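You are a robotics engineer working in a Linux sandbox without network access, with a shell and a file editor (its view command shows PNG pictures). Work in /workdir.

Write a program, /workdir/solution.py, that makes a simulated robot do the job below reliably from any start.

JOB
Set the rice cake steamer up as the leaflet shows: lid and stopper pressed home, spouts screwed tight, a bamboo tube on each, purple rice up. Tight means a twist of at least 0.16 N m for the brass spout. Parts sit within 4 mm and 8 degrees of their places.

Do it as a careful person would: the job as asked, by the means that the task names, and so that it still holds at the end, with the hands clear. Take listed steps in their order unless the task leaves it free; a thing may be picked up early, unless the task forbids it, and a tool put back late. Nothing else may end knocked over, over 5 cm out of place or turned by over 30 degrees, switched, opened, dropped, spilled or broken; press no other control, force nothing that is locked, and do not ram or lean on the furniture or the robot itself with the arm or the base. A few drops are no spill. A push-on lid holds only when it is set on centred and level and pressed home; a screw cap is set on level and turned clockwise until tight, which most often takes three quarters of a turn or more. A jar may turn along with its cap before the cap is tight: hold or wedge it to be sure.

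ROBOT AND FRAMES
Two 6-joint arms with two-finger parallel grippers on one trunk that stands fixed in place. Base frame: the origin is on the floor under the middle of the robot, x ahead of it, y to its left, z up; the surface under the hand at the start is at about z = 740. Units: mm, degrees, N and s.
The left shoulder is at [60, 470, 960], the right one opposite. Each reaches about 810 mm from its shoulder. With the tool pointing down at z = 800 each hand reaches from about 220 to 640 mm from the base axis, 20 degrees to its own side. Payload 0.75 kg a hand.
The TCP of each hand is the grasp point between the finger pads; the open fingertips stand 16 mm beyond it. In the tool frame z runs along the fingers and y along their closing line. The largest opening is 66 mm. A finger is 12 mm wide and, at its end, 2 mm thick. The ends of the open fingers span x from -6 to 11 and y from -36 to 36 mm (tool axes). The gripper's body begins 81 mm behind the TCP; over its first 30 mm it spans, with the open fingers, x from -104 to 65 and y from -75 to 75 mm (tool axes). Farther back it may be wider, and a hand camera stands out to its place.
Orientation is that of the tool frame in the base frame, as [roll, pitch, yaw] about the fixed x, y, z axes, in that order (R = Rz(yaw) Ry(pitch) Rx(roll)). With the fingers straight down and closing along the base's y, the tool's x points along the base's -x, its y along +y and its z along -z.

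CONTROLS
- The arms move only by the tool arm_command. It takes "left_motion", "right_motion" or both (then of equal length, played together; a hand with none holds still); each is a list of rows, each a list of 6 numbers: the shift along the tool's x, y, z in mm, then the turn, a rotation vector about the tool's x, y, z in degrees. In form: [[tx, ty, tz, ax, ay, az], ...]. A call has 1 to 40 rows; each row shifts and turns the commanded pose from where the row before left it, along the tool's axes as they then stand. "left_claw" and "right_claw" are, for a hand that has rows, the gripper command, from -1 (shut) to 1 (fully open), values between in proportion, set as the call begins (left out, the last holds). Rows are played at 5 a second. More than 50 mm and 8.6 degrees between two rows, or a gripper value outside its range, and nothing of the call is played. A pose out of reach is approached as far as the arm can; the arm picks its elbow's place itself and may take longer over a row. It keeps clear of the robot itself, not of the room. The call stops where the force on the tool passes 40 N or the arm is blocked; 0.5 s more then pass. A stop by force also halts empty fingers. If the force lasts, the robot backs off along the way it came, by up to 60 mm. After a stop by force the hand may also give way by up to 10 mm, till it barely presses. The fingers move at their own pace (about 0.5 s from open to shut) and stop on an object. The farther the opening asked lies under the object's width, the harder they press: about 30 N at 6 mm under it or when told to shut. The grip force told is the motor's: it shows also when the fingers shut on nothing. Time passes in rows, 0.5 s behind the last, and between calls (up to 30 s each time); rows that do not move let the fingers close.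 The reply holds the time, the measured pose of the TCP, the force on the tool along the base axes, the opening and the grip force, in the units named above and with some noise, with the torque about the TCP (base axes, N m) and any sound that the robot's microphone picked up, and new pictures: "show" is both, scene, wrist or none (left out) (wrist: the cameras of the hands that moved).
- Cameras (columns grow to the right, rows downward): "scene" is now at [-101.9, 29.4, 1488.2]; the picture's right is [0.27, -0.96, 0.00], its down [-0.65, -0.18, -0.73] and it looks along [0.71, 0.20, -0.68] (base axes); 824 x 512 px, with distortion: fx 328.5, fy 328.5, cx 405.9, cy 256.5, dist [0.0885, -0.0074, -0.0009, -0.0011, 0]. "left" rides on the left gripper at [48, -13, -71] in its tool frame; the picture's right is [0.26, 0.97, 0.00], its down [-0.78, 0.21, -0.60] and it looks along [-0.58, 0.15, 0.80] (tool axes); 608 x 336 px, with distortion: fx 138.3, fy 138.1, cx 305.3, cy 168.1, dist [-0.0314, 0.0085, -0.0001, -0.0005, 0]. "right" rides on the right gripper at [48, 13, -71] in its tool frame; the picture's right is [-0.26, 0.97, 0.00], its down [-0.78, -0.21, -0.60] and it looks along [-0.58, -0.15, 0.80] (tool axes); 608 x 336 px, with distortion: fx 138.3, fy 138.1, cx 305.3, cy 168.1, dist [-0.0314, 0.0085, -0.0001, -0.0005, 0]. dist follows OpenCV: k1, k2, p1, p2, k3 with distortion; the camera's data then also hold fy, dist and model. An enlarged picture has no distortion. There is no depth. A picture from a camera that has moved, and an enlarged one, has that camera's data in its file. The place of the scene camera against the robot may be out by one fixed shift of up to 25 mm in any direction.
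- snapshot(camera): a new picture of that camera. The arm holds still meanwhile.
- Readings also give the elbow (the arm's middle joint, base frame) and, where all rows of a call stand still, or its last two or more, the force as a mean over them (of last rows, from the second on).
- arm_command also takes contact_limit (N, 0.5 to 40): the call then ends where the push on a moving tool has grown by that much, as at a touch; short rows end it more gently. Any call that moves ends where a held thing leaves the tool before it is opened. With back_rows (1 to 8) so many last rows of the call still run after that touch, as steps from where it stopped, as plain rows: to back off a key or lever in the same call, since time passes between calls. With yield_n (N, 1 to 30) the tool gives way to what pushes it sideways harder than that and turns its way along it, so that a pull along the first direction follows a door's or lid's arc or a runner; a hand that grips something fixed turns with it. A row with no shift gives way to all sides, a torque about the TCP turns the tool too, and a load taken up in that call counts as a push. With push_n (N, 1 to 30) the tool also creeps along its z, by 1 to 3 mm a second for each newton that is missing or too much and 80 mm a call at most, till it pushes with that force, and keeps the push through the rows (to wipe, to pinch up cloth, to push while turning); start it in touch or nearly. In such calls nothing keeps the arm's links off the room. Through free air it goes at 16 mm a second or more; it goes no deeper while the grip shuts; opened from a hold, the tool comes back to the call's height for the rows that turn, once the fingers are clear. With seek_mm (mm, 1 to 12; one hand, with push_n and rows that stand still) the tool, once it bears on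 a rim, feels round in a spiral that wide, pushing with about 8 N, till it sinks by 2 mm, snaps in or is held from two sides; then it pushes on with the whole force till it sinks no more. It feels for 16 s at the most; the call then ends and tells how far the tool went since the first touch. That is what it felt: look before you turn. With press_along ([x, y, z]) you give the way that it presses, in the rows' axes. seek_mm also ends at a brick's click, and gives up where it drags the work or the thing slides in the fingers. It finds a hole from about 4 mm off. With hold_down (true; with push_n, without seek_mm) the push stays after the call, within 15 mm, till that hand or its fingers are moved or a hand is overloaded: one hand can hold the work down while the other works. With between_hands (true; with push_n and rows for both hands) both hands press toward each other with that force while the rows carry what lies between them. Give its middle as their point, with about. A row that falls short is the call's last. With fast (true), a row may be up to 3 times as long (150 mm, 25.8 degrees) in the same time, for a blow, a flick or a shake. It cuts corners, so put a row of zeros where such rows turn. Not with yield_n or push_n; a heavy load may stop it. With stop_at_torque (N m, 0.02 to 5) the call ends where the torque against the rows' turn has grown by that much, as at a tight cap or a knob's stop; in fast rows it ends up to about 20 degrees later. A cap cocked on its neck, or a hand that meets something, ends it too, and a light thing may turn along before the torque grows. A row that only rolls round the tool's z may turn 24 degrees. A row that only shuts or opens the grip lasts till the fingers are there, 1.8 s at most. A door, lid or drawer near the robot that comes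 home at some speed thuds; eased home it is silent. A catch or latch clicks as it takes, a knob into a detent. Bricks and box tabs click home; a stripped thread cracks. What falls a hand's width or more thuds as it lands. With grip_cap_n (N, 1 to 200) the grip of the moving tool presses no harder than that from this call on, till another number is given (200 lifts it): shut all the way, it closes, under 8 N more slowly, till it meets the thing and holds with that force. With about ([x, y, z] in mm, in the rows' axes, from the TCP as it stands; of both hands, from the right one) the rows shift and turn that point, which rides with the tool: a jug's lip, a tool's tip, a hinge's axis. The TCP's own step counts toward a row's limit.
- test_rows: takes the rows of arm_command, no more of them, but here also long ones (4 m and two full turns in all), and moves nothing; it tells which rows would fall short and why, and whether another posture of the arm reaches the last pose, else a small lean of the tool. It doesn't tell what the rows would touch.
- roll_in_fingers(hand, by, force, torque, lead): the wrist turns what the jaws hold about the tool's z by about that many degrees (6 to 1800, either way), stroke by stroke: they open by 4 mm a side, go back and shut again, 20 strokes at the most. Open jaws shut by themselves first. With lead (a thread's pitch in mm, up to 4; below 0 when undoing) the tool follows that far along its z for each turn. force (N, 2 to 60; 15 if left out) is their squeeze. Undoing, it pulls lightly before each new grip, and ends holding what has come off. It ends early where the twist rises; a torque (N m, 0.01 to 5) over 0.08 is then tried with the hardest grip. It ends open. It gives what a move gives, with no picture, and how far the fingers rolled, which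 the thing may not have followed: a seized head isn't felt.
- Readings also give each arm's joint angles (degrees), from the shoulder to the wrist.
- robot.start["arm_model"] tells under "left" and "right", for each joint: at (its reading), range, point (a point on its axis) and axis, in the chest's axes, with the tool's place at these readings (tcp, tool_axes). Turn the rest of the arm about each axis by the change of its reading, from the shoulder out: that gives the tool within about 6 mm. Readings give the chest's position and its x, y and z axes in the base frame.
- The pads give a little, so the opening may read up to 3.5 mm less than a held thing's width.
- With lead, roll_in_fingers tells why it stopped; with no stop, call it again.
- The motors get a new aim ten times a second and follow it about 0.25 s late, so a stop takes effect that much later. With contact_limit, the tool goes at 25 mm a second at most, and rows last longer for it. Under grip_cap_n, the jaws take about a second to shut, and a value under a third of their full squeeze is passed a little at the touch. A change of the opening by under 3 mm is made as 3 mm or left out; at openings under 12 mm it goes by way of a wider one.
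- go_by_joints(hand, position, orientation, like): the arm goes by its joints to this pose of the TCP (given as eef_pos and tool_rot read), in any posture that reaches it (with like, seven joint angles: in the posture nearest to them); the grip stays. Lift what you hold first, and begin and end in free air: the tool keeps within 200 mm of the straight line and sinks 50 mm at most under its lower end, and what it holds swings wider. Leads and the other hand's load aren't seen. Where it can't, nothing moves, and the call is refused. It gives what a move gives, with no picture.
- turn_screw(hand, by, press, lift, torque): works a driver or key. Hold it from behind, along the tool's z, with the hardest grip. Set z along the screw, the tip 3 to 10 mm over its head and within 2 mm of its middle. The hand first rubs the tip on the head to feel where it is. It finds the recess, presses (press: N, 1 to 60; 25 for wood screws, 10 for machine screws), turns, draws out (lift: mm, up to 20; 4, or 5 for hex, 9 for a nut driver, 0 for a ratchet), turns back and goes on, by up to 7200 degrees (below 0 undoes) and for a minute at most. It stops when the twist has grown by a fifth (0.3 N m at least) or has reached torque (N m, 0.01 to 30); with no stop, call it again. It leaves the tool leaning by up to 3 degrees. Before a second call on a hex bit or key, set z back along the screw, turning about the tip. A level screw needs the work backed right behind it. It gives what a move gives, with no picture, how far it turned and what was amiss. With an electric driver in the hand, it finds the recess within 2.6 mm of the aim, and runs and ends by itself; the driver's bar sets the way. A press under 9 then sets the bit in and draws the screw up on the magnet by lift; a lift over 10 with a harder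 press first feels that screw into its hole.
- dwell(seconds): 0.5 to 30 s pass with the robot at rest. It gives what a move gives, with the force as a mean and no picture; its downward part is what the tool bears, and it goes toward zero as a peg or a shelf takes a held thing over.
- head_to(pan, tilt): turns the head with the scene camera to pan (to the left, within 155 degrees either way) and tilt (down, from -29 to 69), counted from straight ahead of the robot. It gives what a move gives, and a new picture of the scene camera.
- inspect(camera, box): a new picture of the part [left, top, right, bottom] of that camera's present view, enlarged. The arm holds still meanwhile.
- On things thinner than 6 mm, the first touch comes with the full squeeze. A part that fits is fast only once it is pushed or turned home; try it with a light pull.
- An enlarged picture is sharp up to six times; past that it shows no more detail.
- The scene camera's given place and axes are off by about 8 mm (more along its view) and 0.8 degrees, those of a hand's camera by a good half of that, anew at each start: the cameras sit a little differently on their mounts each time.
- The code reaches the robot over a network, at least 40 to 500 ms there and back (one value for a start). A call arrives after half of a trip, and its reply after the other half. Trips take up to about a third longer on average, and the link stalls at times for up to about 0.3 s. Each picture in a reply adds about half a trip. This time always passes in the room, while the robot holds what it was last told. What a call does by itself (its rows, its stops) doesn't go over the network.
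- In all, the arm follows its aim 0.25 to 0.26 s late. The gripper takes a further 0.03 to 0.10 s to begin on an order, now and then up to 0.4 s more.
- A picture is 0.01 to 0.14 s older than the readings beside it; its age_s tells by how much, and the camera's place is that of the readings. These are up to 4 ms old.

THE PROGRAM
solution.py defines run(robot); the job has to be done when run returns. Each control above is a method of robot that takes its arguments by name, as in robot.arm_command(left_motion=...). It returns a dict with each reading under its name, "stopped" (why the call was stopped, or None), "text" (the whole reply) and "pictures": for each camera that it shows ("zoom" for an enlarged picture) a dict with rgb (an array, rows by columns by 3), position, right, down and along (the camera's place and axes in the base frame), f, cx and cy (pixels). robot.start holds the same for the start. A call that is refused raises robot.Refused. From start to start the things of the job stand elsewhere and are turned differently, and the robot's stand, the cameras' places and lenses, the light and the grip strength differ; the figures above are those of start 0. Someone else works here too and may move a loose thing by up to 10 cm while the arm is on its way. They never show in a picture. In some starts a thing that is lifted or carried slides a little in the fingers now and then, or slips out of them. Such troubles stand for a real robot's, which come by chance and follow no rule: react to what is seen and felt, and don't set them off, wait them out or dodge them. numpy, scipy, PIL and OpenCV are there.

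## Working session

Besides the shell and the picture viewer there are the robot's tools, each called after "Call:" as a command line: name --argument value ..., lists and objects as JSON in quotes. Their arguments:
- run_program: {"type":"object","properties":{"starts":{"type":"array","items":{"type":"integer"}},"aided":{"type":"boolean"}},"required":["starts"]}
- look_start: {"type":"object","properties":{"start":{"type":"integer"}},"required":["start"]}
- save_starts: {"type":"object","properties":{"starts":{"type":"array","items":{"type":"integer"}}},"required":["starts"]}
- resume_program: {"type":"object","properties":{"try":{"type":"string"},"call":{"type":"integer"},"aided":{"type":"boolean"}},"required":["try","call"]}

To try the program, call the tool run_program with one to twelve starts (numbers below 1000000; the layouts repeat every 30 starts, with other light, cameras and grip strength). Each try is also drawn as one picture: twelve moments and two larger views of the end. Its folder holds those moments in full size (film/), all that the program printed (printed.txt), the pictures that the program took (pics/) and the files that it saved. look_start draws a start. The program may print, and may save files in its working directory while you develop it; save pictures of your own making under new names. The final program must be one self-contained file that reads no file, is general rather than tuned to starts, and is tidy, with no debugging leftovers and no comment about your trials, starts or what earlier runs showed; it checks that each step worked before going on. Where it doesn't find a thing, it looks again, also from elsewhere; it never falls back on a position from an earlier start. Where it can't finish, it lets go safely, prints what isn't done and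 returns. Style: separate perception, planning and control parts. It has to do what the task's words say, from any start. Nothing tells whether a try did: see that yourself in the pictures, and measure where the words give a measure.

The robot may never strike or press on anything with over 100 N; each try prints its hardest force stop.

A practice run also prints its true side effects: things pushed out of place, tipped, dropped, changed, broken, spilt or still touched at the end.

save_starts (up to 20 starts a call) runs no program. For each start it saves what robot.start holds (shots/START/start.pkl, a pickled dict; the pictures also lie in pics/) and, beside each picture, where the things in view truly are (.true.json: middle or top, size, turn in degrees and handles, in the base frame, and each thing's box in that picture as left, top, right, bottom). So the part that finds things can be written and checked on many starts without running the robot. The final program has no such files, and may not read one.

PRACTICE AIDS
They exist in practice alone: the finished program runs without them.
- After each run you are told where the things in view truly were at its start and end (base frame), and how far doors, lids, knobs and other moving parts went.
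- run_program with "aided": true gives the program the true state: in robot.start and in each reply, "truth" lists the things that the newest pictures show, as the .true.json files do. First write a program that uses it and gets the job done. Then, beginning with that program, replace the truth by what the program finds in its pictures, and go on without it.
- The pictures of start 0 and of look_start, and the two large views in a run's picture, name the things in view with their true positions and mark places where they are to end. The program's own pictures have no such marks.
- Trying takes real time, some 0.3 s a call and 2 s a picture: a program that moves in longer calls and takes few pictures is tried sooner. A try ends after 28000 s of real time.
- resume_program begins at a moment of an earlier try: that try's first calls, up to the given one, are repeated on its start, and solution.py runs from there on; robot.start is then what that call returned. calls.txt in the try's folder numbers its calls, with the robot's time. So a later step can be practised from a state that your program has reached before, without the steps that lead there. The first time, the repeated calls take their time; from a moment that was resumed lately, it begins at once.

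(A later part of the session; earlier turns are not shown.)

```bash
cd /workdir; cat src/40_planning.py
```

```text
# ======================================================================== planning

PLATFORM = Block((-400, -640, 0), (190, 640, 835))      # what the arms are mounted on
HALF_WIDTH = 610.0              # the arms stay this near the robot's middle, away from any wall
PALM_MARGIN, FINGER_MARGIN, LOAD_MARGIN = 8.0, 1.0, 2.0
TRAVEL_MARGIN = 12.0            # on top of those, away from a path's ends
MOST_LEAN = 25.0                # of a tube or the lid on its way
JOINT_STEPS = np.array([1.5, 1.5, 2, 4, 4, 6])      # small enough to check a path by and to follow
HOVER, LIFT = 50.0, 40.0        # how far the hand stands back from a grasp, and how high a thing is lifted
OVER = 22.0                     # how high a carried thing arrives over the mouth of its place
STAND_OFF = 6.0                 # how high the fingertips arrive over what they are to press
PAD_MIDDLE = 3.0                # along the tool's x
UPRIGHT_REACH = 572.0           # from the shoulder, for a hand that points straight down over the lid
ALL_ROUND = np.arange(0, 360, 10)


def tool_down(heading=0.0, tilt=0.0, roll=0.0):
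    """Fingers leaning from straight down toward a heading; at roll 0 the camera is underneath."""
    return rz(heading) @ ry(180 - tilt) @ rz(roll)


class Grip:
    """A way to hold a round thing: the height on its axis, its width there, the fingers' angle to the axis
    (0: from its top), the hand's roll, and how far beyond the tool point the axis crosses the pads."""

    def __init__(self, height, width, pitch=0.0, roll=0.0, depth=0.0, spare=14.0, cost=0.0):
        self.height, self.width, self.opening, self.cost = height, width, width + spare, cost
        self.pivot = np.array([PAD_MIDDLE, 0.0, depth])
        self.tool = shift(z=height) @ tool_down(0, pitch, roll) @ shift(*-self.pivot)

    def grasps(self, thing):
        """Tool poses in the thing's frame, all round its axis."""
        return rz(bearing(-thing.pose[2, :3]) * (not thing.upright) + ALL_ROUND) @ self.tool


NUT_GRIP = Grip(10, 30, depth=11, spare=11)
GRIPS = {
    LID: [Grip(22 + pitch / 20, 27.4, pitch, depth=8, cost=pitch / 12) for pitch in (0, 15, 30, 45, 55)],
    CORK: [Grip(22, 28, pitch, roll, 8, cost=pitch / 15 + roll / 180)
           for pitch in (0, 15, 30, 45, 60, 75, 90) for roll in (0, 180)],
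    SPOUT: [Grip(25, 21.2, pitch, roll, depth, spare, pitch / 100 + (depth - 7) / 3 + (14 - spare) / 4)
            for depth, spare in ((7, 14), (10, 14), (10, 9)) for pitch in (20, 35, 50, 65, 80, 95, 110)
            for roll in (0, 180)],
    TUBE: [Grip(height, width, pitch, roll, spare=16, cost=abs(pitch - 55) / 30 + (height > 117))
           for height, width in ((100, 36.6), (134, 33)) for pitch in (55, 40, 70, 85, 25, 100) for roll in (0, 180)]}

# Grips that free an awkwardly lying spout, to lay it down elsewhere: by the nut, end to end, or by the nozzle.
FREEING_GRIPS = [Grip(6, 30, pitch, roll, depth, 10, abs(pitch - 102) / 30 + (depth - 9) / 2)
                 for depth in (9, 11.5) for pitch in (102, 85, 120, 135, 68) for roll in (0, 180)] \
    + [Grip(20, 40, 90, roll, depth, 11, 2 + (depth - 9) / 2) for depth in (9, 12) for roll in (90, -90)] \
    + [Grip(25, 21.2, pitch, roll, 9, 10, 1) for pitch in (102, 85, 120) for roll in (0, 180)]

# Where the fingertips stand before they press a thing home: over the lid beside its neck, over the stopper's top.
PRESSES = {kind: [Grip(top + STAND_OFF + pitch / 10, width, pitch, 0, 16, 6, pitch / 10) for pitch in (0, 15, 30, 45, 55)]
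           for kind, top, width in ((LID, LID_TOP, 32), (CORK, CORK.height, 0))}


class Place:
    """Poses at which a thing may end, on a base or on the table, and how deep it enters on the way there."""

    def __init__(self, base, poses, entry=0.0):
        self.base, self.poses, self.entry = base, poses, entry

    @property
    def targets(self):
        return self.poses if self.base is None else self.base.pose @ self.poses

    def only(self, index):
        return Place(self.base, self.poses[index:index + 1], self.entry)

    def offset(self, thing):
        """Where a thing's foot is, from the place, along the base axes."""
        return thing.pose[:3, 3] - self.targets[0, :3, 3]


class Plan:
    """How a hand takes a thing, and to which of a place's poses. With an infinite cost it counts as false."""

    def __init__(self, cost=np.inf, hand=None, thing=None, grip=None, grasp=None, place=None, target=0):
        self.cost, self.hand, self.thing, self.grip, self.grasp = cost, hand, thing, grip, grasp
        self.place, self.target = place, target

    def __bool__(self):
        return bool(np.isfinite(self.cost))

    def __lt__(self, other):
        return self.cost < other.cost


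class Planner:
    def __init__(self, world):
        self.world, self.random = world, np.random.default_rng(0)
        self.variety = 0.0      # chance added to the costs, so that a step that failed is tried another way

    def distance(self, hand, centres, radii, ignore=()):
        """Least distance between a set of balls and the surroundings, for each of many sets."""
        gaps = np.minimum(np.minimum(centres[..., 2] - TABLE, HALF_WIDTH - np.abs(centres[..., 1])), 60.0 + radii)
        for thing in self.world.things:
            if not any(link is hand.held or link in ignore for link in thing.chain):
                near = norm(centres - thing.middle) < thing.kind.size + radii + 70
                if near.any():
                    gaps[near] = np.minimum(gaps[near], thing.distance(centres[near]))
        other = next(h for h in self.world.hands.values() if h is not hand)
        low, high = centres.reshape(-1, 3).min(0), centres.reshape(-1, 3).max(0)
        for centre, radius in zip(*other.balls(other.joints, other.gap)):
            if norm(centre - np.clip(centre, low, high)) < radius + 130:
                gaps = np.minimum(gaps, norm(centres - centre) - radius - 15)
        return (gaps - radii).min(-1)

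    def clearance(self, hand, joints, gap, load=None, ignore=()):
        """Room beyond the margins for an arm in many postures; load is a kind and its pose in the tool."""
        room = self.distance(hand, *hand.balls(joints), ignore) - PALM_MARGIN
        palm, palm_radii = hand.balls(joints, limbs=False)
        column = np.maximum(norm(palm[..., :2] - shoulder(hand.side)[:2]) - 75, palm[..., 2] - 1020)
        room = np.minimum(room, (np.minimum(column, PLATFORM.distance(palm)) - palm_radii).min(-1) - PALM_MARGIN)
        tools, parts = hand.pose_at(joints), [(np.eye(4), finger_balls(gap), FINGER_MARGIN)]
        for T, balls, margin in parts + ([] if load is None else [(load[1], load[0].balls(), LOAD_MARGIN)]):
            room = np.minimum(room, self.distance(hand, apply(tools @ T, balls[:, :3]), balls[:, 3], ignore) - margin)
        return room

    def cost(self, hand, tools, gap, ignore=(), margin=0.0):
        """Cost of each of many short sequences of tool poses; infinite where one cannot be done."""
        joints = hand.joints_for(tools)
        room = joint_room(joints).min(1) - min(margin, 0)
        reachable = (room > 0) & (np.abs(np.diff(joints, axis=1)).max((1, 2), initial=0) < 35)
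        costs = np.full(len(tools), np.inf)
        if reachable.any():
            joints, room = joints[reachable], room[reachable]
            free = self.clearance(hand, joints, gap, ignore=ignore).min(1) - margin
            costs[reachable] = np.where(free > 0, 0, np.inf) + 3 * np.exp(-np.maximum(free, 0) / 4) \
                + 2 * np.exp(-room / 8) + np.abs(joints[:, 0, [3, 5]]).sum(1) / 200
        return costs

    def picking_costs(self, hand, tools, gap, ignore=()):
        ways = [tools @ shift(z=-HOVER), tools @ shift(z=-HOVER / 2), tools,
                shift(z=LIFT / 2) @ tools, shift(z=LIFT) @ tools]
        return self.cost(hand, np.stack(ways, 1), gap, ignore)

    def placing_costs(self, hand, tools, gap, entry, ignore=(), margin=0.0):
        ways = [shift(z=entry + OVER) @ tools, shift(z=entry / 2 + OVER / 2) @ tools, tools,
                tools @ shift(z=-HOVER / 2), tools @ shift(z=-HOVER)]
        return self.cost(hand, np.stack(ways, 1), gap, ignore, margin)

    def plan(self, hand, thing, place=None, grips=None, ignore=()):
        """The cheapest grasp with which a thing can be taken and then put at a place."""
        best = Plan()
        for grip in grips or GRIPS[thing.kind]:
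            if grip.cost >= best.cost:
                continue
            grasps = grip.grasps(thing)
            costs = self.picking_costs(hand, thing.pose @ grasps, grip.opening, ignore)
            costs += grip.cost + self.variety * (self.random.random(len(costs)) + self.random.random())
            grasps, costs = grasps[costs < best.cost], costs[None, costs < best.cost]
            if place is not None and len(grasps):
                tools = (place.targets[:, None] @ grasps).reshape(-1, 4, 4)
                _, first, index = np.unique(tools.round(2).reshape(-1, 16), True, True, axis=0)
                moved = [thing.chain[-1] if thing.fitted else thing, *ignore]
                placing = self.placing_costs(hand, tools[first], grip.opening, place.entry, moved)
                costs = costs + placing[index].reshape(len(place.poses), -1)
            if len(grasps):
                target, grasp = np.unravel_index(costs.argmin(), costs.shape)
                best = min(best, Plan(costs.min(), hand, thing, grip, grasps[grasp], place, target))
        return best

    def next_move(self, hand, things, place, grips=None):
        """A plan that takes one of some things to a place, or else one that clears the way for that."""
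        tubes = [tube for tube in self.world.all(TUBE) if not tube.fitted and tube not in things]
        for count in range(len(tubes) + 1):
            options = []
            for aside in itertools.combinations(tubes, count):
                plan = min(self.plan(hand, thing, place, grips, aside) for thing in things) \
                    or min(self.lay_better(hand, thing, place, aside) for thing in things)
                options += [(plan, aside)] if plan else []
            for plan, aside in sorted(options, key=lambda option: option[0].cost + 5 * (option[0].place is not place)):
                move = min(self.clear_away(tube, plan, aside) for tube in aside) if aside else plan
                if move:
                    return move
        return Plan()

    def lay_better(self, hand, thing, place, ignore):
        """A plan that moves a thing to where it can be taken to its place from."""
        grips = FREEING_GRIPS if thing.kind is SPOUT and not thing.upright else None
        if thing.kind is LID or not self.plan(hand, thing, None, grips, ignore):
            return Plan()
        targets = self.aside(hand, thing, thing.pose, ignore=ignore)
        if not thing.upright:
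            facing = bearing(targets[:, :3, 2]) - bearing(shoulder(hand.side) - targets[:, :3, 3])
            targets = targets[np.abs(wrap(facing)) < 125]
        return self.move_so_that(hand, thing, targets, grips, ignore, lambda: self.plan(hand, thing, place, None, ignore))

    def clear_away(self, tube, plan, aside):
        """A plan that moves a tube out of the way of another plan."""
        avoid = [spout.middle for spout in self.world.all(SPOUT) if spout.parent is None]
        avoid += list(apply(plan.thing.pose @ plan.grasp, on_axis(-90, -180)))
        others = [other for other in aside if other is not tube]
        targets = self.aside(plan.hand, tube, tube.pose, avoid)
        return self.move_so_that(plan.hand, tube, targets, None, (),
                                 lambda: self.plan(plan.hand, plan.thing, plan.place, [plan.grip], others))

    def move_so_that(self, hand, thing, targets, grips, ignore, sequel):
        """A plan that moves a thing to one of some targets, after which the sequel has a plan too."""
        for _ in range(8):
            plan = self.plan(hand, thing, Place(None, targets), grips, ignore) if len(targets) else Plan()
            if not plan:
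                break
            target, was = targets[plan.target], (thing.T, thing.parent)
            thing.T, thing.parent = target, None
            possible = sequel()
            thing.T, thing.parent = was
            same = norm(apply(targets, on_axis(thing.kind.height / 2))[:, 0] - apply(target, on_axis(thing.kind.height / 2))) < 5
            if possible:
                plan.place = Place(None, targets[same] if thing.upright else target[None])
                return plan
            targets = targets[~same]
        return Plan()

    def aside(self, hand, thing, rest, avoid=(), ignore=()):
        """Poses at free spots in which a thing rests as it does at another pose."""
        middle = apply(rest, on_axis(thing.kind.height / 2))[0]
        standing = abs(rest[2, 2]) > 0.9 or thing.kind.lying is None
        level = thing.kind.height / 2 if standing else thing.kind.lying[1]
        spots = self.free_spots(hand, thing, thing.kind.radius if standing else thing.kind.size, avoid, ignore)
        return (shift(*spots.T)[:, None] @ rz(ALL_ROUND[::2]) @ shift(*(level * UP - middle)) @ rest).reshape(-1, 4, 4)

    def viewpoint(self, hand, point):
        """A tool pose, well clear of everything, from which the hand's camera sees a point; or None."""
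        headings, tilts, aside = combinations(np.arange(0, 360, 20), [0, 20, 40], [20, 90, 160])
        tools = shift(*point) @ tool_down(headings, tilts) @ shift(x=aside, z=-230.0)
        costs = self.cost(hand, tools[:, None], FULL_GAP, margin=35) + np.abs(aside - 90) / 100 + tilts / 50
        costs += self.variety * self.random.random(len(costs))
        around = point + apply(rz(np.arange(0, 360, 45)), [[20, 0, 10]])[:, 0]
        for i in np.flatnonzero(np.isfinite(costs)):
            eye = (tools[i] @ hand.camera.T)[:3, 3]
            costs[i] += 5 * np.any([thing.hides(around, eye) for thing in self.world.all(TUBE, BOILER)], 0).mean()
        return tools[costs.argmin()] if np.isfinite(costs.min()) else None

    def inside_table(self, spots):
        """How far some places lie inside the part of the table that the trays and the boiler prove to be there."""
        known = [apply(tray.pose, np.array(combinations([-120, 120], [-135, 135], [0])).T)
                 for tray in self.world.all(*FLAT)]
        known += [boiler.middle + 75 * rz(ALL_ROUND)[:, :3, 0] for boiler in self.world.all(BOILER)]
        sides = ConvexHull(np.vstack(known)[:, :2]).equations
        return -(spots[:, :2] @ sides[:, :2].T + sides[:, 2]).max(1)

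    def free_spots(self, hand, thing, radius, avoid, ignore, count=8):
        """Level places with room all round where a thing can be put aside, if it can be, far from some points."""
        spots = self.world.floor(floor_grid(15))
        spots = spots[(self.inside_table(spots) > 25) & (spots[:, 2] < TABLE + 10)]
        costs = np.abs(norm(spots[:, :2] - shoulder(hand.side)[:2]) - 430) / 100
        for other in self.world.things:
            if other is not thing and other not in ignore:
                room = other.distance(spots + 40 * UP if other.kind is BOILER else spots + 10 * UP) - radius
                if other.kind in FLAT:
                    room = np.min([piece.distance(apply(inv(other.pose), spots + 8 * UP))
                                   for piece in other.kind.pieces if type(piece) is not Block], 0) - radius + 15
                costs += np.where(room > 22, 0, np.inf) + 3 * np.exp(-room / 40) * (other.kind not in FLAT)
        for point in avoid:
            costs += 8 * np.exp(-(norm(spots[:, :2] - point[:2]) / 100) ** 2)
        chosen = []
        for i in np.argsort(costs)[:np.isfinite(costs).sum()]:
            if len(chosen) < count and all(norm(spots[i] - s) > 35 for s in chosen):
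                chosen.append(spots[i])
        return np.reshape(chosen, (-1, 3))

    def boiler_move(self, studs):
        """The shortest free slide of the boiler that brings the studs into the left arm's reach, and its cost."""
        boiler, moves = self.world.one(BOILER), floor_grid(6, (-150, -150), (151, 151))
        far = norm(studs[:, None, :2] + moves - shoulder("left")[:2]).max(0)
        ends = np.c_[boiler.middle[:2] + moves, np.full(len(moves), TABLE + 8)]
        costs = norm(moves) / 40 + np.maximum(far - UPRIGHT_REACH + 10, 0) / 3 \
            + np.maximum(norm((ends - shoulder("right"))[:, :2]) - 670, 0) / 20 \
            + np.maximum(60 - self.inside_table(ends), 0) / 2
        start = ends[norm(moves).argmin()]
        for other in self.world.things:
            if boiler not in other.chain and other.kind is not LID:
                needed = min(BOILER.radius + (10 if other.kind in FLAT else 50), other.distance(start[None])[0] - 1)
                for share in (0.5, 1.0):
                    costs[other.distance(start + share * (ends - start)) < needed] = np.inf
        return moves[costs.argmin()], costs.min()

    def route(self, hand, goal, gap):
        """A free path in joint space from where the arm is to a goal. Near its ends it may be as tight as they are."""
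        ends = np.array([hand.joints, goal])
        load = None if hand.held is None else (hand.held.kind, inv(hand.pose) @ hand.held.pose)
        tools, rooms = hand.pose_at(ends), np.maximum(self.clearance(hand, ends, gap, load), -10)

        def level(joints):
            if load is None or load[0] in (SPOUT, CORK):
                return np.ones(joints.shape[:-1], bool)
            return lean(hand.pose_at(joints) @ load[1]) < lean(tools @ load[1]).max() + MOST_LEAN

        def free(joints, widening):
            poses = hand.pose_at(joints)[:, None]
            away = norm(poses[..., :3, 3] - tools[:, :3, 3]) + 100 * norm(poses[..., :3, 0] - tools[:, :3, 0])
            needed = np.minimum(TRAVEL_MARGIN, (rooms - 2 + widening * away).min(1))
            return level(joints) & (self.clearance(hand, joints, gap, load) >= needed)

        for widening in (0.15, 0.07, 0.03):
            stops = self.stops(hand, ends)
            stops = np.vstack([ends, stops[free(stops, widening)]])
            path = shortest_path(stops, level((stops[:, None] + stops) / 2), lambda leg: free(leg, widening).all())
            if path is not None:
                return path
        raise Setback(f"no free path for the {hand.side} arm")

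    def stops(self, hand, ends, count=500):
        """Postures by way of which a path may lead: drawn back from its ends, or higher up between them."""
        tools, (backs, rises) = hand.pose_at(ends), combinations([0, 40, 90, 150], [0, 50, 110, 200])
        drawn = (shift(z=rises[1:]) @ tools[:, None] @ shift(z=-backs[1:])).reshape(-1, 4, 4)
        shares = self.random.random(count)
        spread = rz(self.random.uniform(0, 360, count)) @ tools[np.round(shares).astype(int)]
        spread[:, :3, 3] = np.outer(1 - shares, tools[0, :3, 3]) + np.outer(shares, tools[1, :3, 3]) \
            + self.random.normal(90 * UP, 70, (count, 3))
        shares, swings = combinations(np.linspace(0, 1, 5), [7, 15, 25, 35])
        swung = ends[0] + np.outer(shares, ends[1] - ends[0]) - np.outer(swings, np.eye(6)[1])
        joints = np.vstack([swung, hand.joints_for(np.vstack([drawn, spread]))])
        return joints[joint_room(joints) > 0][:180]


def shortest_path(stops, linked, free):
    """The shortest path from the first posture to the second by way of the others, in small steps; or None.
    A leg is checked only once a shortest path uses it."""
    lengths, legs = np.where(linked, norm((stops[:, None] - stops) / JOINT_STEPS) + 5, np.inf), {}
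    for _ in range(500):
        following, at, path = dijkstra(lengths, indices=1, return_predecessors=True)[1], 0, [stops[:1]]
        if following[0] < 0:
            break
        for _ in stops:
            leg = at, following[at]
            if leg not in legs:
                steps = 1 + int(np.abs((stops[leg[1]] - stops[at]) / JOINT_STEPS).max())
                legs[leg] = np.linspace(*stops[list(leg)], steps + 1)[1:]
                if not free(legs[leg]):
                    lengths[leg] = lengths[leg[::-1]] = np.inf
                    break
            path.append(legs[leg])
            at = leg[1]
            if at == 1:
                return np.vstack(path)
    return None
```

```bash
cd /workdir; cat src/36_world.py src/38_survey.py
```

```text
class World:
    """What the robot believes about itself and the table, and the looking that keeps it true."""
    GOOD_FIT = 0.42

    def __init__(self, robot):
        self.robot, self.belief, self.known, self.sounds = robot, Belief(), [], []
        self.hands = {side: Hand(self.belief, side, robot.start) for side in SIDES}
        self.head, self.pictures, self.reply = None, dict(robot.start["pictures"]), robot.start

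    def note(self, reply):
        self.reply = reply
        self.sounds += [reply["heard"]] if reply.get("heard") else []
        for side, hand in self.hands.items():
            hand.note(read_pose(reply, side), reply[side + "_finger_gap"])
        return reply

    def heard(self, word):
        return any(word in sound for sound in self.sounds)

    @property
    def things(self):
        return [thing for thing in self.known if not any(link.lost for link in thing.chain)]

    def all(self, *kinds):
        return [thing for thing in self.things if thing.kind in kinds]

    def one(self, kind):
        if not self.all(kind):
            raise Setback(f"the {kind.name} is not to be seen")
        return self.all(kind)[0]

    def group(self, thing):
        """A thing and all that rides on it."""
        return [other for other in self.things if thing in other.chain]

    def add(self, kind, T, sigma):
        """A thing that is newly found, or found again."""
        thing = next((thing for thing in self.known if thing.lost and thing.kind is kind), None)
        if thing is None:
            thing = Thing(self.belief, kind, T, np.zeros(6))
            self.known.append(thing)
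        thing.put(T, sigma)
        thing.lost = thing.fitted = False
        return thing

    def floor(self, spots):
        """The points of the table, a tray or the lid that lie at some places."""
        points = np.c_[spots, np.full(len(spots), TABLE)]
        for tray in self.all(BLUE_TRAY, GREEN_TRAY):
            inside = np.all(np.abs(apply(inv(tray.pose), points)[:, :2]) < [117, 132], 1)
            points[inside, 2] = TABLE + TRAY_FLOOR
        for lid in self.all(LID):
            if lean(lid.pose) < 5:
                points[norm(spots - lid.middle[:2]) < LID.radius, 2] = lid.pose[2, 3] + LID_TOP
        return points

    def aim_head(self):
        reply = self.note(self.robot.head_to(pan=0, tilt=50))
        self.pictures["scene"] = reply["pictures"]["scene"]
        self.head = Frame(self.belief, camera_pose(self.pictures["scene"]), [13, 13, 16, 0.7, 0.7, 0.7])

    def camera(self, name):
        return self.head if name == "scene" else self.hands[name].camera

    def view(self, name, points=None, margin=0.0):
        """A new picture of a camera: whole, or enlarged around some points."""
        box = None if points is None else self.box(name, points, margin)
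        if box is None:
            return View(self.robot.snapshot(camera=name)["pictures"][name], self.camera(name))
        return View(self.robot.inspect(camera=name, box=box)["pictures"]["zoom"], self.camera(name))

    def expected_view(self, name):
        """A camera's present view without a new picture; good for geometry only."""
        return View(self.pictures[name], self.camera(name))

    def box(self, name, points, margin):
        whole = self.expected_view(name)
        pixels = whole.project(points)
        pad = margin * whole.focus[0] / norm(points - whole.eye).min()
        low, high = np.maximum(pixels.min(0) - pad, 0), np.minimum(pixels.max(0) + pad, whole.size)
        share = max(*((high - low) / whole.size), 1 / 6 if name == "scene" else 1 / 4)
        if share > 0.75 or np.any(high <= low):
            return None
        corner = np.clip((low + high - share * whole.size) / 2, 0, (1 - share) * whole.size)
        return [float(v) for v in np.round([*corner, *(corner + share * whole.size - 0.1)], 1)]

    def look(self, name, things, margin=15.0, also=(), least=GOOD_FIT):
        """Enlarges some things in a camera and fits them; gives those that were found."""
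        view = self.view(name, np.vstack([corners(thing.kind, thing.pose) for thing in things]), margin)
        return self.register(view, [*things, *also], least)

    def blockers(self, thing=None):
        others = [other for other in self.things if other is not thing and other.kind not in FLAT]
        return others + [hand for hand in self.hands.values() if thing is not hand.fingers]

    def shown(self, view, thing):
        """The share of a thing's outline that a view should show."""
        outline = Outline(view, thing.kind, thing.pose, self.blockers(thing))
        return outline.share if len(outline) >= 12 else 0.0

    def relation(self, view, things):
        """How the belief's errors move some things in a view, and the noise of fitting them there."""
        G = np.vstack([adjoint(inv(t.pose)) @ (t.jacobian() - view.frame.jacobian()) for t in things])
        return G, block_diag(*[outline_noise(view, t.kind, t.pose) for t in things])

    def register(self, view, things, least=GOOD_FIT):
        """Fits things to a view and corrects the belief with those that fit well."""
        things = [thing for thing in dict.fromkeys(things) if self.shown(view, thing) > 0.1]
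        if not things:
            return []
        G, noise = self.relation(view, things)
        match = Match(view, [t.kind for t in things], [t.pose for t in things], G @ self.belief.cov @ G.T + noise,
                      [self.blockers(t) for t in things])
        good = [score > least and colour_fits(view, t.kind, match.pose(i), self.blockers(t))
                for i, (t, score) in enumerate(zip(things, match.scores))]
        use = np.repeat(good, 6)
        self.belief.update(G, noise, match.information * np.outer(use, use), match.pull * use)
        return [thing for thing, ok in zip(things, good) if ok]

    def expect(self, thing, height, axis, value, sigma, frame=None):
        """Takes in a coordinate, in some frame, of the point at a height on a thing's axis."""
        axes, J = (np.eye(4), 0.0) if frame is None else (frame.pose, frame.jacobian())
        point, direction = apply(thing.pose, [height * UP])[0], axes[:3, axis]
        G = np.r_[direction, np.radians(np.cross(point, direction))] @ (thing.jacobian() - J)
        error = value - (point - axes[:3, 3]) @ direction
        self.belief.update(G[None], 0.0, np.eye(1) / sigma ** 2, np.array([error]) / sigma ** 2)

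    def seat(self, thing, place):
        """Takes in that a thing is fitted at a place, however it is turned there."""
        thing.attach(place.base)
        thing.doubt(np.r_[np.abs(place.offset(thing)) / 2, 0, 0, 0], shift(*thing.pose[:3, 3]))
        thing.fitted = True
        T = shift(*place.poses[0, :3, 3]) @ rz(bearing(thing.T[:3, 0]))
        G = adjoint(inv(thing.pose)) @ (thing.jacobian() - place.base.jacobian())
        information = np.diag([8.0, 8.0, 4.0, 8.0, 8.0, 0.0])
        self.belief.update(G, 0.0, information, information @ to_step(inv(thing.T) @ T))


def corners(kind, T):
    r = kind.radius * 0.9
    return apply(T, np.array(combinations([-r, r], [-r, r], [0, kind.height])).T)


def colour_fits(view, kind, T, blockers):
    """Whether a thing at that pose shows its proper colours, as far as it shows at all."""
    if not kind.paints:
        return True
    points = apply(T, kind.probes)
    points = points[view.shows(view.project(points))]
    for blocker in blockers:
        points = points[~blocker.hides(points, view.eye)]
    return len(points) < 2 or view.at(view.paint(kind.paints), points).mean() > 0.25


def outline_noise(view, kind, T):
    """How far a fitted outline may mislead, from blur and from the model's simplicity."""
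    middle = apply(inv(view.frame.pose) @ T, on_axis(kind.height / 2))[0]
    axes = view.frame.pose @ shift(*middle) @ rz(bearing(middle)) @ ry(np.degrees(np.arccos(unit(middle)[2])))
    across = 0.12 + 0.25 * norm(middle) / view.focus[0]
    along, about = 0.2 + 2 * across * norm(middle) / kind.size / 2, np.degrees(2 * across / kind.size)
    A = adjoint(inv(T) @ axes)
    return A @ np.diag(np.square([across, across, along, about, about, about])) @ A.T


def floor_grid(pitch, low=(150, -620), high=(800, 620)):
    return np.array(combinations(*[np.arange(a, b, pitch) for a, b in zip(low, high)])).T


def propose(view, kind, spots, rests, known=(), count=6):
    """Likely poses of a kind of thing in a view, the best first. Each of the ways of resting is tried
    at each of the spots, by colour and then by those edges that the known things do not explain."""
    spots = spots[view.at(np.ones(view.size[::-1]), spots + kind.height / 3 * UP) > 0]
    if len(spots) == 0:
        return []
    per_mm = view.focus[0] / np.median(norm(spots - view.eye))
    colours = colour_scores(view, kind, spots, rests, per_mm) if kind.paints else np.ones((len(rests), len(spots)))
    maps, found = view.edge_maps(max(0.5 * kind.pitch * per_mm, 1.0)) * uncovered(view, known), []
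    cells = np.floor(spots[:, :2] / (40 + kind.radius)) @ [1000, 1]
    for rest, colour in zip(rests, colours):
        for cell in np.unique(cells[colour > 0.3]):
            chosen = np.flatnonzero((cells == cell) & (colour > 0.3))
            chosen = chosen[colour[chosen] > 0.7 * colour[chosen].max()]
            anchor = shift(*spots[chosen].mean(0)) @ rest
            outline = Outline(view, kind, anchor, spacing=max(4, kind.size * per_mm / 8))
            if len(outline) >= 12:
                points = apply(rest, outline.points) + spots[chosen, None]
                support = view.edge_support(maps, view.project(points), outline.at(anchor)[1])
                scores = support * outline.share ** 0.5 * (0.5 + colour[chosen])
                found.append((scores.max(), shift(*spots[chosen[scores.argmax()]]) @ rest))
    poses, marks = [], on_axis(0, kind.height) + [0.3 * kind.radius * (len(kind.turns) > 1), 0, 0]
    for _, T in sorted(found, key=lambda entry: -entry[0]):
        if len(poses) < count and all(norm(apply(T, marks) - apply(other, marks)).max() > 12 for other in poses):
            poses.append(T)
    return poses


def uncovered(view, things):
    """A mask of the picture without some things' silhouettes."""
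    mask = np.ones(view.size[::-1], np.uint8)
    for thing in things:
        points = apply(thing.pose, Outline(view, thing.kind, thing.pose).points)
        if len(points) > 2:
            cv2.fillConvexPoly(mask, cv2.convexHull(view.project(points).astype(np.int32)), 0)
    return cv2.erode(mask, np.ones((7, 7)))


def colour_scores(view, kind, spots, rests, per_mm):
    """For each rest and spot, the share of the thing that would have its proper colour."""
    paint, reach = view.paint(kind.paints), 1 + int(min(2 * kind.size, 120) * per_mm)
    nearby = cv2.dilate(cv2.blur(view.paint(kind.paints[:1]), (5, 5)), np.ones((reach, reach)))
    scores, likely = np.zeros((len(rests), len(spots))), {}
    for rest, score in zip(rests, scores):
        level = round(apply(rest, on_axis(kind.height / 2))[0, 2])
        if level not in likely:
            likely[level] = view.at(nearby, spots + level * UP) > 0.4
        score[likely[level]] = view.at(paint, apply(rest, kind.probes) + spots[likely[level], None]).mean(1)
    return scores


def evidence(match):
    """How much speaks for a fit: its edges and, on a tube, the rice at the upper end."""
    kind, view = match.kinds[0], match.view
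    rice = view.at(view.paint(["rice"]), apply(match.pose(0), on_axis(149)))[0] if kind is TUBE else 0.0
    return (match.scores[0] - 0.3) * match.outlines[0].share + 0.15 * rice


def rest_doubt(kind, T, sideways):
    """Doubt, along and about the base axes, of a thing that rests on a floor."""
    if kind is LID:
        return [sideways, sideways, 2, 2, 2, 3]
    if kind.lying is None:
        return [sideways, sideways, 0.5, 0.3, 0.3, 3]
    return [sideways, sideways, 1, 1.5, 1.5, 3] if abs(T[2, 2]) > 0.99 else [sideways, sideways, 2, 4, 4, 7]


class Surveyor:
    """Finds the things that are not known yet, or are no longer where they were."""
    CENSUS = {BLUE_TRAY: 1, GREEN_TRAY: 1, BOILER: 1, LID: 1, LEAFLET: 1, TUBE: 3, SPOUT: 3, CORK: 1}
    SURE_FIT, CLEAR_FIT = 0.55, 0.7

    def __init__(self, world):
        self.world = world

    def missing(self, kind):
        return self.CENSUS[kind] - sum(thing.kind is kind and not thing.lost for thing in self.world.known)

    def survey(self):
        """Checks what is known against the scene camera, and searches its view for the rest."""
        tiles = [self.world.view("scene", np.array(combinations([250, 850], [y - 220, y + 220], [TABLE])).T)
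                 for y in (330, 0, -330)]
        for thing in self.world.things:
            if thing.parent is None:
                self.verify(max(tiles, key=lambda view: self.world.shown(view, thing)), thing)
        large = [kind for kind in (BLUE_TRAY, GREEN_TRAY, BOILER, LID, LEAFLET) if self.missing(kind)]
        whole = self.world.view("scene") if large else None
        for kind in large:
            self.find_large(whole, kind)
        self.find_small(tiles)

    def verify(self, view, thing):
        """Gives up a thing, or what stands loose on it, if it should show and does not."""
        thing.doubt([3, 3, 0, 0, 0, 2], shift(*thing.middle))
        group = self.world.group(thing)
        expected = [other for other in group if self.world.shown(view, other) > 0.4]
        found = self.world.register(view, group)
        if thing in expected and thing not in found:
            thing.lost = True
            return
        for other in expected:
            other.lost = other not in found and (other.kind is TUBE or not other.fitted)

    def find_large(self, whole, kind):
        """Finds a large thing roughly in the whole picture, then exactly in an enlarged one."""
        grid = floor_grid(kind.pitch)
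        spots, rests = np.c_[grid, np.full(len(grid), TABLE)], kind.rests()
        if kind is LID:
            over = [spots[norm(grid - boiler.middle[:2]) < 60] + 102 * UP for boiler in self.world.all(BOILER)]
            spots = np.vstack([self.world.floor(grid), *over])
        if kind is LEAFLET:
            spots = spots[spots[:, 0] > max([400] + [boiler.middle[0] for boiler in self.world.all(BOILER)])]
        rough = propose(whole, kind, spots, rests[:1] if kind in (BOILER, LID) else rests)
        for T in [T for T in rough if self.vacant(kind, T)][:3]:
            view = self.world.view("scene", corners(kind, T), 30)
            grid = floor_grid(kind.pitch / 2, T[:2, 3] - 12, T[:2, 3] + 13)
            former = [thing.pose for thing in self.world.known if thing.kind is kind]
            for thing in self.find([view], kind, np.c_[grid, np.full(len(grid), T[2, 3])], rests):
                if kind is BOILER:
                    self.turn_to_handles(view, thing, bearing(former[0][:3, 0]) if former else 0.0)
                return

    def turn_to_handles(self, view, boiler, former):
        """The boiler's heading is the one that puts its handles on the darkest pixels."""
        bars = np.vstack([np.linspace(rod.a, rod.b, 8) for rod in boiler_handles()])
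        headings = former + np.arange(-90.0, 90.0)
        points = apply(shift(*boiler.pose[:3, 3]) @ rz(headings), bars)
        tones = view.at(view.tones.mean(2), points)
        shown = ~boiler.hides(points.reshape(-1, 3), view.eye).reshape(tones.shape) & (tones > 0)
        darkness = ((np.median(tones) - tones) * shown).sum(1)
        boiler.put(shift(*boiler.pose[:3, 3]) @ rz(headings[darkness.argmax()]), rest_doubt(BOILER, boiler.pose, 20))
        self.world.register(view, self.world.group(boiler))

    def find_small(self, views, reach=2000.0):
        """Searches the floor, so far from the camera, for the tubes, spouts and stopper that are missing."""
        for kind in (TUBE, SPOUT, CORK):
            spots = self.world.floor(floor_grid(kind.pitch))
            for perch in self.perches(kind):
                spots = np.vstack([spots[norm(spots - perch) > 25], perch])
            for rests in ([] if kind is SPOUT else [kind.rests()[:2]]) + [kind.rests()]:
                if self.missing(kind) and views:
                    self.find(views, kind, spots[norm(spots - views[0].eye) < reach], rests)

    def perches(self, kind):
        """Where on the shut lid a kind of thing may sit."""
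        points = {CORK: [[0, 0, LID.height - CORK_PLUG + 2]], SPOUT: np.c_[STUDS, [LID_TOP + 4] * 3],
                  TUBE: np.c_[STUDS, [LID_TOP + NUT_TOP] * 3]}[kind]
        return [point for lid in self.world.all(LID) if lid.fitted for point in apply(lid.pose, points)]

    def hiding_places(self):
        """Points worth a look from elsewhere: first those behind tall things, then all over the table."""
        spots = [thing.middle[:2] + unit(thing.middle - self.world.head.pose[:3, 3])[:2] * (thing.kind.radius + 90)
                 for thing in self.world.all(TUBE) + self.world.all(BOILER) if not thing.fitted]
        return self.world.floor(np.vstack([*spots, floor_grid(220, (380, -440), (700, 450))]))

    def find(self, views, kind, spots, rests):
        """Adds the things of a kind that fit surely; those that fit clearly go first, as they may hide others."""
        found = []
        for least in (self.CLEAR_FIT, self.SURE_FIT) if kind.lying else (World.GOOD_FIT,):
            known, missing = self.world.all(TUBE, SPOUT, CORK), self.missing(kind)
            trials = [self.trial(view, kind, T) for view in views if missing
                      for T in propose(view, kind, spots, rests, known, 4 + 3 * missing) if self.vacant(kind, T)]
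            for match in sorted(trials, key=evidence, reverse=True):
                if self.missing(kind) and match.scores[0] > least and evidence(match) > 0.08 \
                        and self.vacant(kind, match.pose(0)) \
                        and colour_fits(match.view, kind, match.pose(0), self.world.blockers()):
                    found.append(self.world.add(kind, match.poses[0], rest_doubt(kind, match.poses[0], 50)))
                    self.world.belief.update(*self.world.relation(match.view, found[-1:]), match.information, match.pull)
        return found

    def trial(self, view, kind, T):
        middle = apply(T, on_axis(kind.height / 2))[0]
        A = adjoint(inv(T) @ shift(*middle))
        farther = A[:, :3] @ (middle - view.eye) * 0.02
        spread = A @ np.diag(np.square(rest_doubt(kind, T, 0.7 * kind.pitch))) @ A.T + np.outer(farther, farther)
        return Match(view, [kind], [T], spread + outline_noise(view, kind, T), [self.world.blockers()])

    def vacant(self, kind, T):
        """Whether a thing could be at a pose without passing through the known ones."""
        core = apply(T, on_axis(*np.linspace(0.45, 0.9, 5) * kind.height))
        solids = [thing for thing in self.world.things if thing.kind not in FLAT]
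        return kind in FLAT or all(thing.distance(core).min() > 6 for thing in solids)
```

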